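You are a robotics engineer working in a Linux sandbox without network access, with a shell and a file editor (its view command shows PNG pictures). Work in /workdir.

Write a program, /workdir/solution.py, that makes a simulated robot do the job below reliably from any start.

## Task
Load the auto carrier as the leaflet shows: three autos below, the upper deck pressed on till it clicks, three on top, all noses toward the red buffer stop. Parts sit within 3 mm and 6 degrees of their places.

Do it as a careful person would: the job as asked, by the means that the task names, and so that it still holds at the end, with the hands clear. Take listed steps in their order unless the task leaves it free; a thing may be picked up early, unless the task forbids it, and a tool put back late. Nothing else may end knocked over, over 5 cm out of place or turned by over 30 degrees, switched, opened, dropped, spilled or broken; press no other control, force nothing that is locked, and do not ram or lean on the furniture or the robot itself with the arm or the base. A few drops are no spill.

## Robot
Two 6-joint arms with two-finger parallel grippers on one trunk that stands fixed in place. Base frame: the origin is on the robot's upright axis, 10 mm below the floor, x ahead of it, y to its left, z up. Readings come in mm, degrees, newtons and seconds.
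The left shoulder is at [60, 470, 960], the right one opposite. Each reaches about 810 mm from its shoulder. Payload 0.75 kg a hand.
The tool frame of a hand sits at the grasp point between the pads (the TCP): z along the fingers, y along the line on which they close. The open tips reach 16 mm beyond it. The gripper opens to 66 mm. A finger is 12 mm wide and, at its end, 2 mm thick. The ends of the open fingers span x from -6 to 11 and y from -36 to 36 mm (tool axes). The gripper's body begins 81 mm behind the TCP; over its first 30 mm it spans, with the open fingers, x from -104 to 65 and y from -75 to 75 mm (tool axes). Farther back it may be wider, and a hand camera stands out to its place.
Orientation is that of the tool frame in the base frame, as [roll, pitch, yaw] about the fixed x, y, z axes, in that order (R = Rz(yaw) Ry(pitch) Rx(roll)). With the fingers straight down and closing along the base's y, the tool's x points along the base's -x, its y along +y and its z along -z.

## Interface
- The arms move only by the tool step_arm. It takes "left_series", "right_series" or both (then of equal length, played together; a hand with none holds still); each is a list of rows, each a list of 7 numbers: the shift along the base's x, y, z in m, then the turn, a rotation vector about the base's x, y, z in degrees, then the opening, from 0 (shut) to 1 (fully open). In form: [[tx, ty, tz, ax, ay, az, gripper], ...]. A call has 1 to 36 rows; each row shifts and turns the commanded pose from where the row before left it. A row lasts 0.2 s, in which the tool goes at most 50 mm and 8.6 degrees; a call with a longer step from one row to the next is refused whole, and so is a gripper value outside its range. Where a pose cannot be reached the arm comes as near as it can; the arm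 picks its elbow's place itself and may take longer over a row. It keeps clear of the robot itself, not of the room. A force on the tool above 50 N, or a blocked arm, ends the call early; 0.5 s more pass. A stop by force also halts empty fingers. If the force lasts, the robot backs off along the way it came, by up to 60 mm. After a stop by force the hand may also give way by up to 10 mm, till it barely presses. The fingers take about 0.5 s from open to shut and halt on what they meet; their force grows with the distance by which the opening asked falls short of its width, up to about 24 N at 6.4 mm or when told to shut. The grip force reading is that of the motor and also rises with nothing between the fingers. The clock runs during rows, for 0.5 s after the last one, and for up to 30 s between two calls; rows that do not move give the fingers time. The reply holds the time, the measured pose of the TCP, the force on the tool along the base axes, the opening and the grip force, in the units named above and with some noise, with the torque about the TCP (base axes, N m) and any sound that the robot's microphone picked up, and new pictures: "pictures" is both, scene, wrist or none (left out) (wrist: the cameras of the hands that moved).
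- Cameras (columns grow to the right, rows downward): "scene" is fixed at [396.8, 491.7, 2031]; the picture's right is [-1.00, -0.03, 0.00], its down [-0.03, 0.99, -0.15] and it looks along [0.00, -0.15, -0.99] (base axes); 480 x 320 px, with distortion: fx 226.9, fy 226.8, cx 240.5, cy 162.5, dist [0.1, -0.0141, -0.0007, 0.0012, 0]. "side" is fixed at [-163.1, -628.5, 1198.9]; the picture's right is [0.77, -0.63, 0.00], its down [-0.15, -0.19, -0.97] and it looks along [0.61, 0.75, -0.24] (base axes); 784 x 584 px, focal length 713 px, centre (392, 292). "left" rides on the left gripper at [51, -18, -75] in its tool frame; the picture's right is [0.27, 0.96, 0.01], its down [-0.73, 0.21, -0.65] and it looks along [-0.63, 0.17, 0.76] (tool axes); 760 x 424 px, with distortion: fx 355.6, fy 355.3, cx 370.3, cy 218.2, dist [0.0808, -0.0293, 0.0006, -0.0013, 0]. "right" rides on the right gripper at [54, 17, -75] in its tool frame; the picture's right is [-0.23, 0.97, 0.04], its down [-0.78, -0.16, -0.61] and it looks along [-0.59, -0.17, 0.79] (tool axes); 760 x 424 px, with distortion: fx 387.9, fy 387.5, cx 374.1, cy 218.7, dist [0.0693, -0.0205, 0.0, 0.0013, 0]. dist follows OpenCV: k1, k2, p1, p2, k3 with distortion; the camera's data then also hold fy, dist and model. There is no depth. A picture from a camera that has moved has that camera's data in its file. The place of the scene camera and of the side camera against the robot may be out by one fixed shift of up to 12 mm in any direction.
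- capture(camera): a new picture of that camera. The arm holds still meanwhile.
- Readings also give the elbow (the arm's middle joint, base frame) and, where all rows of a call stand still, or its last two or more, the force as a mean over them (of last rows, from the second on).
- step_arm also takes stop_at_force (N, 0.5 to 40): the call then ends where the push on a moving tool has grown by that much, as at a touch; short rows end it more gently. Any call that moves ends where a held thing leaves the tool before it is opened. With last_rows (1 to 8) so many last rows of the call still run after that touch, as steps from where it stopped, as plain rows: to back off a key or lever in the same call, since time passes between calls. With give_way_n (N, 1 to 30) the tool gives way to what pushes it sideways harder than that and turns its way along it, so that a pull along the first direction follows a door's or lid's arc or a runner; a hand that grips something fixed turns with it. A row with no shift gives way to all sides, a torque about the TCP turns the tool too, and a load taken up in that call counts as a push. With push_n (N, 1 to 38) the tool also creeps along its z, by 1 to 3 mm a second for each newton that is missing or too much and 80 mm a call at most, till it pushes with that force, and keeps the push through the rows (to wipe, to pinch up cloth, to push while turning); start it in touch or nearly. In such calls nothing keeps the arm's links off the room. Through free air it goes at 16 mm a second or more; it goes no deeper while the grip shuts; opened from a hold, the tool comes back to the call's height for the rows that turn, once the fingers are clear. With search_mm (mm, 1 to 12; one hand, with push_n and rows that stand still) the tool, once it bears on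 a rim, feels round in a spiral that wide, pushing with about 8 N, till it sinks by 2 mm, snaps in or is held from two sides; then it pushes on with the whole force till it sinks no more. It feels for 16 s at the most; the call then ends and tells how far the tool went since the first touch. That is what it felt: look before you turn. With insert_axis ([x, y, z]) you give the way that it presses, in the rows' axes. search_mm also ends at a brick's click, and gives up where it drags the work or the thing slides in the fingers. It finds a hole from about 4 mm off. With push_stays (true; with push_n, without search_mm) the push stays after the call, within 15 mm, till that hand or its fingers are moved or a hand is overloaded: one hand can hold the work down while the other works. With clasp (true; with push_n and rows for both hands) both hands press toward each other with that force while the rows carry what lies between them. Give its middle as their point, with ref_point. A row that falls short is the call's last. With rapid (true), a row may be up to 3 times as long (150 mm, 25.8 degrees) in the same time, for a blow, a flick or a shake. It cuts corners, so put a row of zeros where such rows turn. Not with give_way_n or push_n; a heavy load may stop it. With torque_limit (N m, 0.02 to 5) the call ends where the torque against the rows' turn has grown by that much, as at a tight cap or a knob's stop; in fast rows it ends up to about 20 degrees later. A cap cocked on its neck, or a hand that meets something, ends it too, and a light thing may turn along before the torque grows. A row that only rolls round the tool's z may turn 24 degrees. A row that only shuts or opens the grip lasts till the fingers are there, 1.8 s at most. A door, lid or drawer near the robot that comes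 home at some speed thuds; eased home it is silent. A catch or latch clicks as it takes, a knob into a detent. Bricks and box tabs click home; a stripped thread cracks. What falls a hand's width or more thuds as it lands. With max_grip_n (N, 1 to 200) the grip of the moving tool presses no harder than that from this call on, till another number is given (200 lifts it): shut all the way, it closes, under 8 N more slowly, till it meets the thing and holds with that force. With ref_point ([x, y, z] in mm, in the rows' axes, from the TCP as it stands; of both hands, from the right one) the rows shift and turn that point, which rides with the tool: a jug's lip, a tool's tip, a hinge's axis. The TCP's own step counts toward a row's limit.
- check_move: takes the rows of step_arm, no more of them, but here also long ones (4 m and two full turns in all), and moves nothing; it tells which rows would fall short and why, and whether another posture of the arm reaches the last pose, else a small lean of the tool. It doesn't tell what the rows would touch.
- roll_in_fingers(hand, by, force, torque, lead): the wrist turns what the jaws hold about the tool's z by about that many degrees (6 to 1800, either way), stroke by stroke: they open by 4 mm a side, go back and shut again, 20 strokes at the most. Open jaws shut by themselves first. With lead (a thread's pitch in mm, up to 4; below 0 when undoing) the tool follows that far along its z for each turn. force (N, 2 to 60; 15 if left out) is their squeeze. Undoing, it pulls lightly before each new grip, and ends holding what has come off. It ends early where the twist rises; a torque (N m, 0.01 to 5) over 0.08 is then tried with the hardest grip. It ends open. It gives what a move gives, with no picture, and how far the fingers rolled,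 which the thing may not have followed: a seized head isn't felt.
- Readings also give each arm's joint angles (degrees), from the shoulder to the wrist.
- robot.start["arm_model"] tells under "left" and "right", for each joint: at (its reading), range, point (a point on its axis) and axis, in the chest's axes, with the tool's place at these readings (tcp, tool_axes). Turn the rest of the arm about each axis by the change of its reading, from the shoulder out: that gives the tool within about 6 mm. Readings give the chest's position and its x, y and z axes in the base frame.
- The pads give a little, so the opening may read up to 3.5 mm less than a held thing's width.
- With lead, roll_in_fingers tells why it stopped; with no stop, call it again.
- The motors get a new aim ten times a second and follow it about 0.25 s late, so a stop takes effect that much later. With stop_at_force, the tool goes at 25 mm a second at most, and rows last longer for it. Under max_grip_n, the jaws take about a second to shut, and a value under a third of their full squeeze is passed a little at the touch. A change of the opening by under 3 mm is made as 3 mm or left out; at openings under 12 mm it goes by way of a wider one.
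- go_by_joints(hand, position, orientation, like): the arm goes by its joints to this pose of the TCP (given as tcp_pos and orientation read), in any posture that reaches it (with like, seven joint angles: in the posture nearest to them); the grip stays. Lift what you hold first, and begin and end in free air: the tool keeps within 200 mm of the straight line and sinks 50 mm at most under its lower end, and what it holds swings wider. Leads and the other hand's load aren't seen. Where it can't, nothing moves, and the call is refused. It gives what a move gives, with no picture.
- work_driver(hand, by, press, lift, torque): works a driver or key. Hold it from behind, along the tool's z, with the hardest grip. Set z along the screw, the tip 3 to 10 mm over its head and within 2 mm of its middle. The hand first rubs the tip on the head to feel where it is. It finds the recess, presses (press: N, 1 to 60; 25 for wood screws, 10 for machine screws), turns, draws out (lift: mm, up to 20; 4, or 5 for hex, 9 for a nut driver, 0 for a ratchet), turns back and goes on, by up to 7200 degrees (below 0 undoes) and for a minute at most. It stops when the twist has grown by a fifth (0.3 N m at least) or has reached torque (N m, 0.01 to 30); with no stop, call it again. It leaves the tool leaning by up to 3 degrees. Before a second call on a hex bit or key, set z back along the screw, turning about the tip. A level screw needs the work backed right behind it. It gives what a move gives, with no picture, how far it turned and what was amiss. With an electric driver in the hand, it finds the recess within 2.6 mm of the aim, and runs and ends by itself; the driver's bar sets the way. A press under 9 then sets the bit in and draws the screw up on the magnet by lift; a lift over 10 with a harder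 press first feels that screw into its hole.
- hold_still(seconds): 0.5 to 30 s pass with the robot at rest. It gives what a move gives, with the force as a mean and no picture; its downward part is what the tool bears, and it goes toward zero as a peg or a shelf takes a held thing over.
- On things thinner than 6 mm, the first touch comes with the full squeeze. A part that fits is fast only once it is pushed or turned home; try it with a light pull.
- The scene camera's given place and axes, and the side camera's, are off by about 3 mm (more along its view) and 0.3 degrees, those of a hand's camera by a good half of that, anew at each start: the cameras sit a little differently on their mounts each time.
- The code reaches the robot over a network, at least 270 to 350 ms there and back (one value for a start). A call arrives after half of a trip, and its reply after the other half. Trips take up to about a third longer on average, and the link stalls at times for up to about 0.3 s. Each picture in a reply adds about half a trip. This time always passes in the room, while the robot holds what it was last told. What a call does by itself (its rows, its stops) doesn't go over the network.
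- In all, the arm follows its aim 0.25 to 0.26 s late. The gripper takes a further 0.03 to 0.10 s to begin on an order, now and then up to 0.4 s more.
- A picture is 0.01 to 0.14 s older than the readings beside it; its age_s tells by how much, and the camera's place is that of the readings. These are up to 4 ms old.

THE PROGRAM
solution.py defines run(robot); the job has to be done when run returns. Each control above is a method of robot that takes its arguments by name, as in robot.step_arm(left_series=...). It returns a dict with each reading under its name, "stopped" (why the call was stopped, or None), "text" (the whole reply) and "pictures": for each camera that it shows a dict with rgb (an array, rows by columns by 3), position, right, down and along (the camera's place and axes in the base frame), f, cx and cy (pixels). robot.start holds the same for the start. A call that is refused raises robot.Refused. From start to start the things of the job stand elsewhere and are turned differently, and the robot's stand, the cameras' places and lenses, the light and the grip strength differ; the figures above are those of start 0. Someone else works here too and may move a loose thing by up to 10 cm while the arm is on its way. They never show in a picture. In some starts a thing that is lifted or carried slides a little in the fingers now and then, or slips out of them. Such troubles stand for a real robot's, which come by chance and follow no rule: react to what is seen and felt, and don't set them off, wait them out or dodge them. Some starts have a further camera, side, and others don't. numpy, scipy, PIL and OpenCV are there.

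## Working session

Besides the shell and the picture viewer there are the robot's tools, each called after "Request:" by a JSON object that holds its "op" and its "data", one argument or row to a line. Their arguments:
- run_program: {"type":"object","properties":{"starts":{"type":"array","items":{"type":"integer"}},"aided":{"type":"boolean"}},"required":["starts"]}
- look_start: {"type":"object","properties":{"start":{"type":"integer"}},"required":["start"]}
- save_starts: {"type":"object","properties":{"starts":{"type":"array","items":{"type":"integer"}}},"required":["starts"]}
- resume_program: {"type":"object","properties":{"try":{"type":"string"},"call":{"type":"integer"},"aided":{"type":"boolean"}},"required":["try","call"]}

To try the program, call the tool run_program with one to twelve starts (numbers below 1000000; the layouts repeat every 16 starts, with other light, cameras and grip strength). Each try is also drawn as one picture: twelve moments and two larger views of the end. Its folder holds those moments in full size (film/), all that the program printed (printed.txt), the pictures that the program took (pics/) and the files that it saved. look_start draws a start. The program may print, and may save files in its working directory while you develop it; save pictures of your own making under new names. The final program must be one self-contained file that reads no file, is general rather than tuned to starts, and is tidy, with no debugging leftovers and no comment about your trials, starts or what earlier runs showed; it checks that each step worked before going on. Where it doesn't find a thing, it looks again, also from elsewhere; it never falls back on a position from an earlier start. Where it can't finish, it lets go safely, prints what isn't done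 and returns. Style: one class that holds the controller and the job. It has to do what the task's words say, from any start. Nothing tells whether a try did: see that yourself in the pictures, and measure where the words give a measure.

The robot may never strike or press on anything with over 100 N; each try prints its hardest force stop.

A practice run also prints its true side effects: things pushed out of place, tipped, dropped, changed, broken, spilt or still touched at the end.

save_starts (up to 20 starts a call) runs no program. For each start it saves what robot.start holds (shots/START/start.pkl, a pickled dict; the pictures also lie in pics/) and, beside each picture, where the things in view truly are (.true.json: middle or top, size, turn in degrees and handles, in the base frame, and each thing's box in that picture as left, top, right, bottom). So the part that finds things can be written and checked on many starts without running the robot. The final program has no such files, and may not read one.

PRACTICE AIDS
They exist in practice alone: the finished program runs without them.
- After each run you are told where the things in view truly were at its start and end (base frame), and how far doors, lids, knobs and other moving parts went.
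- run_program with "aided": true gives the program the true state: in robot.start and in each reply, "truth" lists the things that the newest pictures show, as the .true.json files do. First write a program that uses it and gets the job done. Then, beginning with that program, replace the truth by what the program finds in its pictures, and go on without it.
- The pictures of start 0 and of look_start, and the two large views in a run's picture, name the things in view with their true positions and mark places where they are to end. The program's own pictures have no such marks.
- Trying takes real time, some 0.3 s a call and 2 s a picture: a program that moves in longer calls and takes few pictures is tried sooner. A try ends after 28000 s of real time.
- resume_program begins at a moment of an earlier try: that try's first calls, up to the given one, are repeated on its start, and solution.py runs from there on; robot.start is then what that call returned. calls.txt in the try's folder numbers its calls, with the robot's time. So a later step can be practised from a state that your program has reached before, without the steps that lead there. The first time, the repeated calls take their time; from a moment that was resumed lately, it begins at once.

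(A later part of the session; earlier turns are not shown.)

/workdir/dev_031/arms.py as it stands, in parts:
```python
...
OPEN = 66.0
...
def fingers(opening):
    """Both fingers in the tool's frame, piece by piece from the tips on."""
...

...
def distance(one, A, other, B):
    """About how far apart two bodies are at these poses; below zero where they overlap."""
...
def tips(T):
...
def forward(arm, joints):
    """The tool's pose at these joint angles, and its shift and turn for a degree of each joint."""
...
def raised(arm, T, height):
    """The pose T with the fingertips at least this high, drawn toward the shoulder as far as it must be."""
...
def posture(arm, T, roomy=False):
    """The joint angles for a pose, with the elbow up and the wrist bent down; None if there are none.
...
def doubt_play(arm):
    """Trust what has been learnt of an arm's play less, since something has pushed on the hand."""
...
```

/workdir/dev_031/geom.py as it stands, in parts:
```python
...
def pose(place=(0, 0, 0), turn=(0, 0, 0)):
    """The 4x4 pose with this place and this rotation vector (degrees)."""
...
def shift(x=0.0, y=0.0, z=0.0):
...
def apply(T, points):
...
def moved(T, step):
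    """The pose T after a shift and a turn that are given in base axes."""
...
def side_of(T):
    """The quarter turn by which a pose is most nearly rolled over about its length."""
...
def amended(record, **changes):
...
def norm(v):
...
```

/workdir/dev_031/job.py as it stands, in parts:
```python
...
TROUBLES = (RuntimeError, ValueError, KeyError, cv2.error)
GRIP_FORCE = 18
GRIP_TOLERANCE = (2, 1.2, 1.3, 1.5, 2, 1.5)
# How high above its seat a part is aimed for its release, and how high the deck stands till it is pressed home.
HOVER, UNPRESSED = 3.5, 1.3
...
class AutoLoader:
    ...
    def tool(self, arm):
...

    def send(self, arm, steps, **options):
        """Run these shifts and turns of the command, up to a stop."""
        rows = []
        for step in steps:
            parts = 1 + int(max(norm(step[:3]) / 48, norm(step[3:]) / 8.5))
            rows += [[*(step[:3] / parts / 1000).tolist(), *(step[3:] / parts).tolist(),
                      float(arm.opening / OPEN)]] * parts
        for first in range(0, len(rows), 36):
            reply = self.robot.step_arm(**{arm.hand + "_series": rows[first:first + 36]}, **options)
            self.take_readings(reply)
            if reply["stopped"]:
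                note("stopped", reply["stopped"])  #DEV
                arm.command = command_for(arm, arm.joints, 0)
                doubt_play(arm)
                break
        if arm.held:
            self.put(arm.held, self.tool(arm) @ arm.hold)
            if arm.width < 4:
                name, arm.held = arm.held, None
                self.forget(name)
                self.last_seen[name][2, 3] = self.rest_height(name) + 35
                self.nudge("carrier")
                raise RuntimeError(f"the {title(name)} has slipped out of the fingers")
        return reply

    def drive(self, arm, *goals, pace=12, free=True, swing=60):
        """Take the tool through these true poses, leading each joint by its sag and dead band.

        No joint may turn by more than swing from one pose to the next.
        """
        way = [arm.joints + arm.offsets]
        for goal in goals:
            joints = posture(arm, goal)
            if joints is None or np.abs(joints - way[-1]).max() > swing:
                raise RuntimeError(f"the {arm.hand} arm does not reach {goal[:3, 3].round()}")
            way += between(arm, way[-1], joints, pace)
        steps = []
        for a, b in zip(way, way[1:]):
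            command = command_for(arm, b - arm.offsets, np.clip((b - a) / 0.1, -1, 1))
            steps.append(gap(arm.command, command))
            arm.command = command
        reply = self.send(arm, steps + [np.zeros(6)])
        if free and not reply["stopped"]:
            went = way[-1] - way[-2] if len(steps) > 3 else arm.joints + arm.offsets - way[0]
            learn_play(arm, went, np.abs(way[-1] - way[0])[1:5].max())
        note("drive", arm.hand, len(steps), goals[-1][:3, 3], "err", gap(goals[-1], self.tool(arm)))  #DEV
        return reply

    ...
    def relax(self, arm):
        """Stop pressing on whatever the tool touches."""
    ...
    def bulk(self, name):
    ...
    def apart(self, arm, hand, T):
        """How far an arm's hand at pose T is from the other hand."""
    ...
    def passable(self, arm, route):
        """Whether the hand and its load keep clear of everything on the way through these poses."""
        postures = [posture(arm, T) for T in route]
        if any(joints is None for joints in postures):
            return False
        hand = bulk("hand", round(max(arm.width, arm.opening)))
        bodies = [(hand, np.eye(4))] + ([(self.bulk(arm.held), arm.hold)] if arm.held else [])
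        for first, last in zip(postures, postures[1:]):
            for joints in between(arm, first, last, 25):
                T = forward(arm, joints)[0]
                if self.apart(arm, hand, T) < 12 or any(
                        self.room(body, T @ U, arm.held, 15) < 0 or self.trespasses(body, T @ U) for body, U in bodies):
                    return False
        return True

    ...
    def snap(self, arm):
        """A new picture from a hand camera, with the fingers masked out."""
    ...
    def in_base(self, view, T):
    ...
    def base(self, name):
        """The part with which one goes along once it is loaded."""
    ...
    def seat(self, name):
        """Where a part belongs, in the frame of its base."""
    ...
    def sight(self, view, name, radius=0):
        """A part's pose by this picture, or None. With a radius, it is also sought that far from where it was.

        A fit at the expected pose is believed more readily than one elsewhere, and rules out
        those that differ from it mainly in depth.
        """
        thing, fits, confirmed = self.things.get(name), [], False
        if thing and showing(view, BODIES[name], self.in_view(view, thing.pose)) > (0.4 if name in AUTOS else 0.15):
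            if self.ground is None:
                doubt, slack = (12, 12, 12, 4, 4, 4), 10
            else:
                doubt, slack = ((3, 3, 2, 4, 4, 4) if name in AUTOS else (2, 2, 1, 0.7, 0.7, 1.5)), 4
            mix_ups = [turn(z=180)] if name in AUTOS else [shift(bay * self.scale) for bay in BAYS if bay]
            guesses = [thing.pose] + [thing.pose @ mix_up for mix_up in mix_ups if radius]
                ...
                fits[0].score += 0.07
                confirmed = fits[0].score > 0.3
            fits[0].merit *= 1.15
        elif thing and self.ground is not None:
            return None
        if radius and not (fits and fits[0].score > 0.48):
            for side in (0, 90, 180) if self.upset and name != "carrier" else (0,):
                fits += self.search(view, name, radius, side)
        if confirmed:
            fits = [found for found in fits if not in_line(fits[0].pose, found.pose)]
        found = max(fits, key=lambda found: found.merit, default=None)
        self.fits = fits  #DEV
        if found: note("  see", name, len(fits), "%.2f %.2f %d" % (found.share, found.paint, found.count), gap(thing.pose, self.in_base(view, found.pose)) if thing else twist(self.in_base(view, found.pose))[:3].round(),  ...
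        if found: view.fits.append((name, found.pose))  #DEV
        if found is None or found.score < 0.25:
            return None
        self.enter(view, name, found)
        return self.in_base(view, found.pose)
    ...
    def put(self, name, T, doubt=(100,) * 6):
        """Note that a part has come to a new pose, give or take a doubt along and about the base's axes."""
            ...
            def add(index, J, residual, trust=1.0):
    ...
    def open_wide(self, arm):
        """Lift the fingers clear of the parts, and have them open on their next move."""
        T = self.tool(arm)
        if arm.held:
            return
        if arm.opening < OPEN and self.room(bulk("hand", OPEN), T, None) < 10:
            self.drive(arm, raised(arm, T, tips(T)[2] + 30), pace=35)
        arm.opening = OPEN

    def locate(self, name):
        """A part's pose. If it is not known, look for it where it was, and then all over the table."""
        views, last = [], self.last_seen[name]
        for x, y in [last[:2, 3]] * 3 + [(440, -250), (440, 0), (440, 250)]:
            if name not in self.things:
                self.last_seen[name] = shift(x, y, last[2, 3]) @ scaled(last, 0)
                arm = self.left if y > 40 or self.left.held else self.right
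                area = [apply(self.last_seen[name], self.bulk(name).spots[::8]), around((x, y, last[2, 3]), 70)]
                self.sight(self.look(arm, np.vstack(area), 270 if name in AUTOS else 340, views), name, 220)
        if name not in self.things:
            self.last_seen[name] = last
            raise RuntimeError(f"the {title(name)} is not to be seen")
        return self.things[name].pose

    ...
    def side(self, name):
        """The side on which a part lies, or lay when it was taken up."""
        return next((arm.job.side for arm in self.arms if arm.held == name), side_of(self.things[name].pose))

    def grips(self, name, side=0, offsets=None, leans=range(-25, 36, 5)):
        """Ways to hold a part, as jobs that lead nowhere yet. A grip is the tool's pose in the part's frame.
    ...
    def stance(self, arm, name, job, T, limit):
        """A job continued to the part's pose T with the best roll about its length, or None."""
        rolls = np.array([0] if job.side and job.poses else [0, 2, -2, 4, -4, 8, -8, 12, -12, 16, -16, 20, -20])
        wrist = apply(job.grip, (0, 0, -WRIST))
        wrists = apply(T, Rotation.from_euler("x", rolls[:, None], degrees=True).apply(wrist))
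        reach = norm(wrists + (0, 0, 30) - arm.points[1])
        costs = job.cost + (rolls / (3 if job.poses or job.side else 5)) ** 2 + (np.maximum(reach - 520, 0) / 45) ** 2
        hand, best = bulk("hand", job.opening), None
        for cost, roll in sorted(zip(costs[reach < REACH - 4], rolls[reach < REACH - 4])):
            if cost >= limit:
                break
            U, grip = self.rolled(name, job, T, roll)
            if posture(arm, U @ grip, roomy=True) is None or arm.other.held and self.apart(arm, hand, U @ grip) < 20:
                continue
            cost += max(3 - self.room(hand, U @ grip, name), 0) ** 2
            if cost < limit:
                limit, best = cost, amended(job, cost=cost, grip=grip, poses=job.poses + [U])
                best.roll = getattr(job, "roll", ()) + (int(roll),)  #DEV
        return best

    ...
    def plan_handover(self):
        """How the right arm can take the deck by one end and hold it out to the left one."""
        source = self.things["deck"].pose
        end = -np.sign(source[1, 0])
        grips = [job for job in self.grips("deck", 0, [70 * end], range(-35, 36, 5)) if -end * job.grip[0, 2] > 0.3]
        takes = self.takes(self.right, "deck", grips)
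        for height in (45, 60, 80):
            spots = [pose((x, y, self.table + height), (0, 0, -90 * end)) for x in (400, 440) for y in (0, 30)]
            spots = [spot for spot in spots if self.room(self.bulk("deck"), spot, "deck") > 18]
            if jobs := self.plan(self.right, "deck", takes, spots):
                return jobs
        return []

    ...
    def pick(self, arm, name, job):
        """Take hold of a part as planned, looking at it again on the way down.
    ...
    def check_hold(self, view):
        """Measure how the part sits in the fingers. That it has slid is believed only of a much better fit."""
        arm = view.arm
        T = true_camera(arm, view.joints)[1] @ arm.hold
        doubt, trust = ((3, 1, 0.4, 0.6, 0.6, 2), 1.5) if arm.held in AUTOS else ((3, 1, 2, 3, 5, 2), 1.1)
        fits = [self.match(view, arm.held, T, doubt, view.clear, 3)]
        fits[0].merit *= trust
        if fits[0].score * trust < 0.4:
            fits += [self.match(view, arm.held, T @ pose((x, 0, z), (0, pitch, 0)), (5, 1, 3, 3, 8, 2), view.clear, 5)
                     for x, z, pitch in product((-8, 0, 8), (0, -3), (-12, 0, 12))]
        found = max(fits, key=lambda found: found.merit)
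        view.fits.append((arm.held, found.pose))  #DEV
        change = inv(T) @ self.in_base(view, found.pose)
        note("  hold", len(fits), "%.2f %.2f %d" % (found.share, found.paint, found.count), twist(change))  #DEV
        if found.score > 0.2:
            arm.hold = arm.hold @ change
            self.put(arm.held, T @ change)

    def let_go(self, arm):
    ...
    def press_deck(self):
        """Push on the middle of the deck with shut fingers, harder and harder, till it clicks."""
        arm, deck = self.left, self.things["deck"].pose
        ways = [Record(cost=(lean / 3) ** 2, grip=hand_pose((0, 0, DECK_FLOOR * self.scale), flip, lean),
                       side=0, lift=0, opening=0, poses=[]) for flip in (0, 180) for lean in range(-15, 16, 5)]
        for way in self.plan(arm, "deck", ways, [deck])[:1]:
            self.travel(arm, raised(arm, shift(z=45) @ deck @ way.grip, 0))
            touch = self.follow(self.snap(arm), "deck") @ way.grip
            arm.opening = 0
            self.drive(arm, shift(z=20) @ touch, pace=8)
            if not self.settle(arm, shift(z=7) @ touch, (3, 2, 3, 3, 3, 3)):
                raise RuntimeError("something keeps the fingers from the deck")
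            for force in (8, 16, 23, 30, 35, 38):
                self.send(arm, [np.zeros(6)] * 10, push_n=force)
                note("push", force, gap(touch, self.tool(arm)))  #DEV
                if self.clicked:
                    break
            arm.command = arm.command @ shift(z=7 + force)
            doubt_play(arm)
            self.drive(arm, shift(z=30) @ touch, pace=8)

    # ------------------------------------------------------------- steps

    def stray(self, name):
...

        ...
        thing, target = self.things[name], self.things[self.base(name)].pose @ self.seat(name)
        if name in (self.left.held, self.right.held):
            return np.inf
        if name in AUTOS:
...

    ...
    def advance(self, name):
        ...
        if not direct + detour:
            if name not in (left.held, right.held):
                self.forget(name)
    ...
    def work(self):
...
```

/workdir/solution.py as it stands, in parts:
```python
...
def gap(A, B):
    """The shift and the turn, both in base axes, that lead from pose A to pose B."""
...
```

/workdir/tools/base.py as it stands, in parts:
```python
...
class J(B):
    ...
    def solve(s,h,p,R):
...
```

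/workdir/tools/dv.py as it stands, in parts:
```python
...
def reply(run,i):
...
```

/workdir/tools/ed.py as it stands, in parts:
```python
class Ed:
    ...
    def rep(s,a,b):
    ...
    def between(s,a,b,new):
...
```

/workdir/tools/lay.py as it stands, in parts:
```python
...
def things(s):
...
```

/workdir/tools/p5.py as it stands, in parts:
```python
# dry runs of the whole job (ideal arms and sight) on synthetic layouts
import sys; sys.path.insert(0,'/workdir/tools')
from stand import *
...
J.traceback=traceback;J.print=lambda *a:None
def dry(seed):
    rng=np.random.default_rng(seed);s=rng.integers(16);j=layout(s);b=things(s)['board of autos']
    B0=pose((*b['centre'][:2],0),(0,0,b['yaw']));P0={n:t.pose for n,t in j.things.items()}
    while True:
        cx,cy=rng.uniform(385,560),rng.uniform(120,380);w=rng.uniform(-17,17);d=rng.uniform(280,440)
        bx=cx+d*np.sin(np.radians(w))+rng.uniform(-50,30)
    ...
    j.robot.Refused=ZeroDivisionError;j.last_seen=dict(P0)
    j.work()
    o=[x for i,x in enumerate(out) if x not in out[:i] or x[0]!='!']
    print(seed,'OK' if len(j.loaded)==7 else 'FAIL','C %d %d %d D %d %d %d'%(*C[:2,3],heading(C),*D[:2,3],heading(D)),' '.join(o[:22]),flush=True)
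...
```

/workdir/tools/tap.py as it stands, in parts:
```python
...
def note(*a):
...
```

```bash
cd /workdir && cat > /tmp/e.py <<'EOF'
import sys; sys.path.insert(0,'/workdir/tools')
from ed import Ed
with Ed('dev/job.py') as e:
    # --- pressing
    e.between('''            for force in (8, 16, 23, 30, 35, 38):''','''    # ------------------------------------------------------------- steps''','''            self.push(arm)
            self.draw_back(arm, shift(z=30) @ touch)

    def push(self, arm):
        """Push along the fingers, harder and harder, till something clicks.

        The command sinks into the work by about 1 mm a newton. The rows undo the swerve that this gives the wrist.
        """
        T, J = forward(arm, arm.joints)
        swerve = J[:, 3:] @ np.linalg.solve(J, np.r_[T[:3, 2], 0, 0, 0])[3:]
        for force, deeper in zip(PUSHES, np.diff(PUSHES, prepend=-7)):
            arm.command = moved(arm.command @ shift(z=deeper), -deeper * swerve)
            self.send(arm, [-deeper * swerve / 5] * 5 + [np.zeros(6)] * 6, push_n=force)
            note("push", force, gap(T, forward(arm, arm.joints)[0]), swerve)  #DEV
            if self.clicked:
                break

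    def draw_back(self, arm, goal):
        """Leave what the tool has pressed on, for a goal above it, however deep the command has sunk."""
        for _ in range(5):
            doubt_play(arm)
            self.drive(arm, goal, pace=8)
            if gap(goal, self.tool(arm))[2] > -6:
                return
        raise RuntimeError(f"the {arm.hand} hand does not come free")

''')
    e.rep('''        """Push on the middle of the deck with shut fingers, harder and harder, till it clicks."""''','''        """Push on the middle of the deck with shut fingers."""''')
    e.rep('''GRIP_FORCE = 18
''','''GRIP_FORCE = 18
PUSHES = (8, 16, 23, 30, 35, 38)
''')
    e.between('''        T = self.tool(arm)
        if arm.held:
            return
        if arm.opening < OPEN''','''    def locate''','''        if arm.held or arm.opening == OPEN:
            return
        for _ in range(4):
            T = self.tool(arm)
            if all(distance(bulk("hand", width), T, self.bulk(name), thing.pose) > 10
                   for name, thing in self.things.items() for width in (round(arm.width), OPEN)):
                break
            self.drive(arm, raised(arm, T, tips(T)[2] + 30), pace=35)
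        arm.opening = OPEN

''')
    # --- the two hands
    e.rep('''            if posture(arm, U @ grip, roomy=True) is None or arm.other.held and self.apart(arm, hand, U @ grip) < 20:
                continue
''','''            if posture(arm, U @ grip, roomy=True) is None:
                continue
            if arm.other.held and any(self.apart(arm, hand, shift(z=z) @ U @ grip) < 22 for z in range(0, 140, 20)):
                continue
''')
    e.rep('''        grips = [job for job in self.grips("deck", 0, [70 * end], range(-35, 36, 5)) if -end * job.grip[0, 2] > 0.3]
''','''        grips = [job for job in self.grips("deck", 0, [70 * end, 82 * end], range(-35, 36, 5))
                 if np.all(end * apply(job.grip, bulk("hand", OPEN).spots)[:, 0] > 42)]
''')
    e.rep('''        """How the right arm can take the deck by one end and hold it out to the left one."""''','''        """How the right arm can take the deck by one end and hold it out, with the way down to its middle free."""''')
    e.rep('''        for first, last in zip(postures, postures[1:]):
            for joints in between(arm, first, last, 25):
                T = forward(arm, joints)[0]
                if self.apart(arm, hand, T) < 12 or any(''','''        nearest = min(self.apart(arm, hand, self.tool(arm)) - 2, 16)
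        for first, last in zip(postures, postures[1:]):
            for joints in between(arm, first, last, 25):
                T = forward(arm, joints)[0]
                if self.apart(arm, hand, T) < nearest or any(''')
    e.rep('''        if free and not reply["stopped"]:
''','''        if norm(reply[arm.hand + "_ft_force"]) > 30 and norm(gap(goals[-1], self.tool(arm))[:3]) > 15:
            self.relax(arm)
            doubt_play(arm)
            raise RuntimeError(f"something holds the {arm.hand} hand back")
        if free and not reply["stopped"]:
''')
    # --- a held part is where its hand is
    e.rep('''        if confirmed:
            fits =''','''        if thing and self.holder(name):
            fits = [found for found in fits if norm(gap(thing.pose, self.in_base(view, found.pose))[:3]) < 35]
        if confirmed:
            fits =''')
    e.rep('''        those that differ from it mainly in depth.
''','''        those that differ from it mainly in depth. A part in a hand cannot be far from where that holds it.
''')
    e.rep('''    def send(self, arm, steps''','''    def holder(self, name):
        return next((arm for arm in self.arms if arm.held == name), None)

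    def send(self, arm, steps''')
    e.rep('''        views, last = [], self.last_seen[name]
''','''        if name not in self.things and self.holder(name):
            self.check_hold(self.snap(self.holder(name)))
        views, last = [], self.last_seen[name]
''')
    e.rep('''            arm.hold = arm.hold @ change
            self.put(arm.held, T @ change)
''','''            arm.hold, T = arm.hold @ change, T @ change
        self.put(arm.held, T)
''')
    e.rep('''        return next((arm.job.side for arm in self.arms if arm.held == name), side_of(self.things[name].pose))''','''        return self.holder(name).job.side if self.holder(name) else side_of(self.things[name].pose)''')
    e.rep('''        if name in (self.left.held, self.right.held):
            return np.inf''','''        if self.holder(name):
            return np.inf''')
    e.rep('''            if name not in (left.held, right.held):''','''            if not self.holder(name):''')
EOF
python3 /tmp/e.py && nproc && (time (for k in 0 1 2 3; do OMP_NUM_THREADS=1 python3 tools/p5.py "range($k,48,4)" > /tmp/p5_$k.txt & done; wait)) 2>&1 | grep real; cat /tmp/p5_?.txt | sort -n | sed 's/[lr]:\(red\|ora\|yel\|blu\|whi\|tea\) //g' | cut -c1-150
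```

```text
2
real	9m32.651s
0 OK C 491 309 128 D 603 -67 -106 r:dec(11) l:dec l:tea
1 OK C 494 321 -14 D 545 -132 105 r:dec(11) l:dec l:tea
2 OK C 411 232 65 D 510 -34 -86 l:dec l:tea
3 OK C 460 272 70 D 553 -145 100 r:dec(11) l:dec l:tea
4 OK C 468 231 154 D 587 -141 98 r:dec(10) l:dec l:tea
5 OK C 526 253 -163 D 517 -64 76 r:dec(11) l:dec l:tea
6 OK C 458 350 142 D 539 -55 95 r:dec(11) l:dec l:tea
7 OK C 462 251 176 D 558 -183 -93 r:dec(11) l:dec l:tea
8 OK C 429 273 -46 D 556 -76 78 r:dec(10) l:dec l:tea
9 OK C 435 276 150 D 575 -70 111 r:dec(13) l:dec l:tea
10 OK C 505 338 27 D 562 -99 84 r:dec(11) l:dec l:tea
11 OK C 472 276 -133 D 469 -40 67 r:dec(30) l:dec l:tea
12 OK C 550 169 -138 D 509 -168 86 r:dec(11) l:dec l:tea
13 OK C 461 332 0 D 476 42 -109 l:dec l:tea
14 OK C 448 302 77 D 582 -54 106 r:dec(12) l:dec l:tea
15 FAIL C 527 209 -55 D 480 -96 -122 !there is no way to take the deck
16 OK C 538 342 -124 D 445 -119 -107 r:dec(11) l:dec l:tea
17 OK C 500 291 55 D 582 2 81 r:dec(11) l:dec l:tea
18 OK C 485 243 139 D 505 -17 -117 l:dec(13) l:tea
19 OK C 547 191 13 D 523 -137 84 r:dec(11) l:dec l:tea
20 OK C 465 151 175 D 509 -132 -116 r:dec(12) l:dec l:tea
21 OK C 491 304 -139 D 490 -67 73 r:dec(12) l:dec l:tea
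22 OK C 442 176 149 D 521 -157 98 r:dec(11) l:dec l:tea
23 OK C 423 306 -16 D 446 -133 -87 r:dec(11) l:dec l:tea
24 OK C 455 269 -148 D 511 -68 102 l:dec l:tea
25 OK C 523 192 20 D 532 -202 -95 r:dec(11) l:dec l:tea(12) l:tea
26 OK C 509 169 -157 D 590 -125 -102 r:dec(11) l:dec l:tea
27 OK C 419 196 146 D 563 -193 -59 r:dec(11) l:dec l:tea
28 OK C 396 298 157 D 548 -65 108 r:dec(11) l:dec l:tea
29 OK C 473 255 -43 D 471 12 -120 l:dec l:tea
30 OK C 404 223 -39 D 481 -64 97 r:dec(12) l:dec l:tea
31 OK C 393 165 73 D 565 -173 -70 r:dec(11) l:dec l:tea
32 OK C 485 218 61 D 547 -98 -109 r:dec(12) l:dec l:tea
33 OK C 436 259 5 D 565 -46 -99 r:dec(12) l:dec l:tea
34 OK C 539 353 93 D 629 -54 91 r:ora(13) r:dec(14) l:dec l:tea
35 OK C 556 213 27 D 491 -57 72 r:dec(12) l:dec l:tea
36 OK C 454 352 135 D 486 -12 93 l:dec l:tea
37 OK C 500 137 -156 D 586 -175 104 r:dec(11) l:dec l:tea
38 OK C 428 307 -1 D 479 -81 104 l:dec l:tea
39 OK C 425 364 -97 D 535 -34 -95 r:dec(11) l:dec l:tea
40 OK C 444 276 -164 D 517 -61 -84 r:dec(11) l:dec l:tea
41 OK C 474 276 -58 D 498 -125 85 r:dec(11) l:dec l:tea
42 OK C 522 153 116 D 599 -163 88 r:dec(12) l:dec l:tea
43 OK C 531 259 179 D 596 -219 -88 r:dec(11) l:dec r:tea(9) l:tea
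44 OK C 547 306 -109 D 497 -122 69 r:dec(11) l:dec l:tea
45 OK C 477 318 34 D 612 50 -95 r:dec(43) l:dec l:tea
46 OK C 416 285 84 D 473 -138 -102 r:dec(11) l:dec l:tea
47 OK C 516 240 128 D 457 -181 69 r:dec(35) l:dec l:tea
```

```bash
cd /workdir && cat > /tmp/e.py <<'EOF'
import sys; sys.path.insert(0,'/workdir/tools')
from ed import Ed
with Ed('dev/job.py') as e:
    e.between('''        grips = [job for job in self.grips("deck", 0, [70 * end, 82''','''        for height in (45, 60, 80)''','''        grips = []
        for job in self.grips("deck", 0, [70 * end, 84 * end], range(-35, 36, 5)):
            free = (end * apply(job.grip, bulk("hand", OPEN).spots)[:, 0]).min()
            if free > 5:
                grips.append(amended(job, cost=job.cost + max(48 - free, 0) / 3))
        takes = self.takes(self.right, "deck", grips)
''')
with Ed('tools/p5.py') as e:
    e.rep('''    while True:
        cx,cy''','''    while seed>=0 and not REAL:
        cx,cy''')
    e.rep('''s=rng.integers(16);j''','''s=seed if REAL else rng.integers(16);j''')
    e.rep('''def dry(seed):''','''REAL=os.environ.get('REAL');DECK=os.environ.get('DECK')
def dry(seed):''')
    e.rep('''    j.work()
''','''    if DECK:
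        def ll(names):
            for n in names: j.put(n,j.things[j.base(n)].pose@j.seat(n));j.loaded.add(n)
        j.load_level=ll
        def pk2(arm,name,job):
            out.append('%s(%d x%d l%d r%s)'%(arm.hand[0],job.cost,tips(job.grip)[0],round(np.degrees(np.arcsin(job.grip[2,0]))),job.roll));j.w=job.width-1;pick(arm,name,job)
        j.pick=pk2
    j.work()
''')
EOF
python3 /tmp/e.py && export OMP_NUM_THREADS=1 DECK=1 && time ( (REAL=1 python3 tools/p5.py "range(16)" > /tmp/p5_0.txt &  python3 tools/p5.py "[11,15,45,47]+list(range(48,64))" > /tmp/p5_1.txt; wait) ); cat /tmp/p5_[01].txt | cut -c1-170
```

```text
0 OK C 455 221 -134 D 544 -156 -71 r(5 x84 l10 r(2, 0)) l(1 x-18 l25 r(0, 0))
1 OK C 538 337 -103 D 500 0 93 l(2 x0 l30 r(-2, 0))
2 OK C 468 168 -94 D 572 -147 100 r(5 x-84 l10 r(-4, 0)) l(1 x18 l25 r(0, 0))
3 OK C 518 285 -75 D 625 -61 99 r(17 x-84 l19 r(-20, 0)) l(1 x0 l30 r(0, 0))
4 OK C 413 278 162 D 453 -78 78 l(5 x18 l35 r(-4, 0))
5 OK C 474 223 145 D 587 -83 99 r(8 x-84 l15 r(-8, 0)) l(2 x18 l30 r(0, 2))
6 OK C 417 370 -152 D 567 -37 93 r(8 x-84 l15 r(-12, 0)) l(1 x18 l20 r(0, 0))
7 OK C 447 225 107 D 543 -175 104 r(4 x-84 l10 r(-2, 0)) l(1 x18 l25 r(0, 0))
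8 OK C 393 156 97 D 517 -227 -81 r(4 x84 l10 r(2, 0)) l(1 x-18 l25 r(0, 0))
9 OK C 468 260 106 D 571 -90 105 r(8 x-84 l15 r(-8, 0)) l(1 x18 l20 r(0, 0))
10 OK C 501 160 38 D 578 -192 93 r(5 x-84 l10 r(-2, 0)) l(1 x18 l25 r(0, 0))
11 OK C 450 283 -105 D 501 -34 78 r(4 x-84 l10 r(-2, 0)) l(1 x18 l25 r(0, 0))
12 OK C 491 179 -127 D 516 -129 99 r(4 x-84 l10 r(-2, 0)) l(2 x18 l25 r(0, 0))
13 OK C 466 274 -3 D 494 -115 -105 r(4 x84 l10 r(2, 0)) l(1 x-18 l25 r(0, 0))
14 OK C 468 225 -5 D 482 -59 -117 r(5 x84 l10 r(2, 0)) l(1 x-18 l25 r(0, 0))
15 OK C 543 137 21 D 514 -156 -114 r(4 x84 l10 r(2, 0)) l(1 x-18 l25 r(0, 0))
11 OK C 472 276 -133 D 469 -40 67 r(4 x-84 l10 r(-2, 0)) l(1 x18 l25 r(0, 0))
15 OK C 527 209 -55 D 480 -96 -122 r(5 x84 l10 r(2, 0)) l(1 x-18 l25 r(0, 0))
45 OK C 477 318 34 D 612 50 -95 r(43 x70 l-33 r(20, 0)) l(1 x0 l30 r(0, 0))
47 OK C 516 240 128 D 457 -181 69 r(4 x-84 l10 r(-4, 0)) l(1 x18 l25 r(0, 0))
48 OK C 489 253 10 D 613 -120 98 r(8 x-84 l15 r(-12, 0)) l(1 x18 l20 r(0, 0))
49 OK C 488 221 178 D 543 -236 -71 r(4 x84 l10 r(2, 0)) l(1 x-18 l25 r(0, 0))
50 OK C 396 264 -61 D 467 -63 85 l(4 x0 l35 r(-4, 0))
51 OK C 526 310 -124 D 592 -19 97 r(13 x-84 l14 r(-16, 0)) l(1 x18 l20 r(0, 0))
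52 OK C 485 255 -174 D 471 -118 -115 r(4 x84 l10 r(2, 0)) l(1 x-18 l25 r(0, 0))
53 OK C 502 278 143 D 522 -83 83 r(4 x-84 l10 r(-2, 0)) l(1 x18 l25 r(0, 0))
54 OK C 475 140 -133 D 535 -133 94 r(4 x-84 l10 r(-4, 0)) l(2 x18 l25 r(0, 0))
55 OK C 537 176 160 D 558 -184 -102 r(4 x84 l10 r(2, 0)) l(1 x-18 l25 r(0, 0))
56 OK C 510 205 78 D 547 -134 93 r(4 x-84 l10 r(-2, 0)) l(1 x18 l25 r(0, 0))
57 OK C 512 195 166 D 533 -89 89 r(4 x-84 l10 r(-4, 0)) l(1 x18 l25 r(0, 0))
58 OK C 409 256 -28 D 553 -124 -73 r(6 x84 l15 r(8, 0)) l(1 x-18 l20 r(0, 0))
59 OK C 529 150 170 D 529 -171 77 r(4 x-84 l10 r(-2, 0)) l(1 x18 l25 r(0, 0))
60 OK C 558 222 100 D 530 -170 84 r(4 x-84 l10 r(-2, 0)) l(1 x18 l25 r(0, 0))
61 OK C 559 366 26 D 557 0 87 r(8 x-84 l15 r(-12, 0)) l(1 x18 l20 r(0, 0))
62 OK C 515 322 134 D 553 -106 94 r(5 x-84 l10 r(-2, 0)) l(1 x18 l25 r(0, 0))
63 OK C 558 171 -76 D 589 -176 99 r(5 x-84 l10 r(-4, 0)) l(1 x18 l25 r(0, 0))
real	1m7.076s
user	1m56.349s
sys	0m0.368s
```

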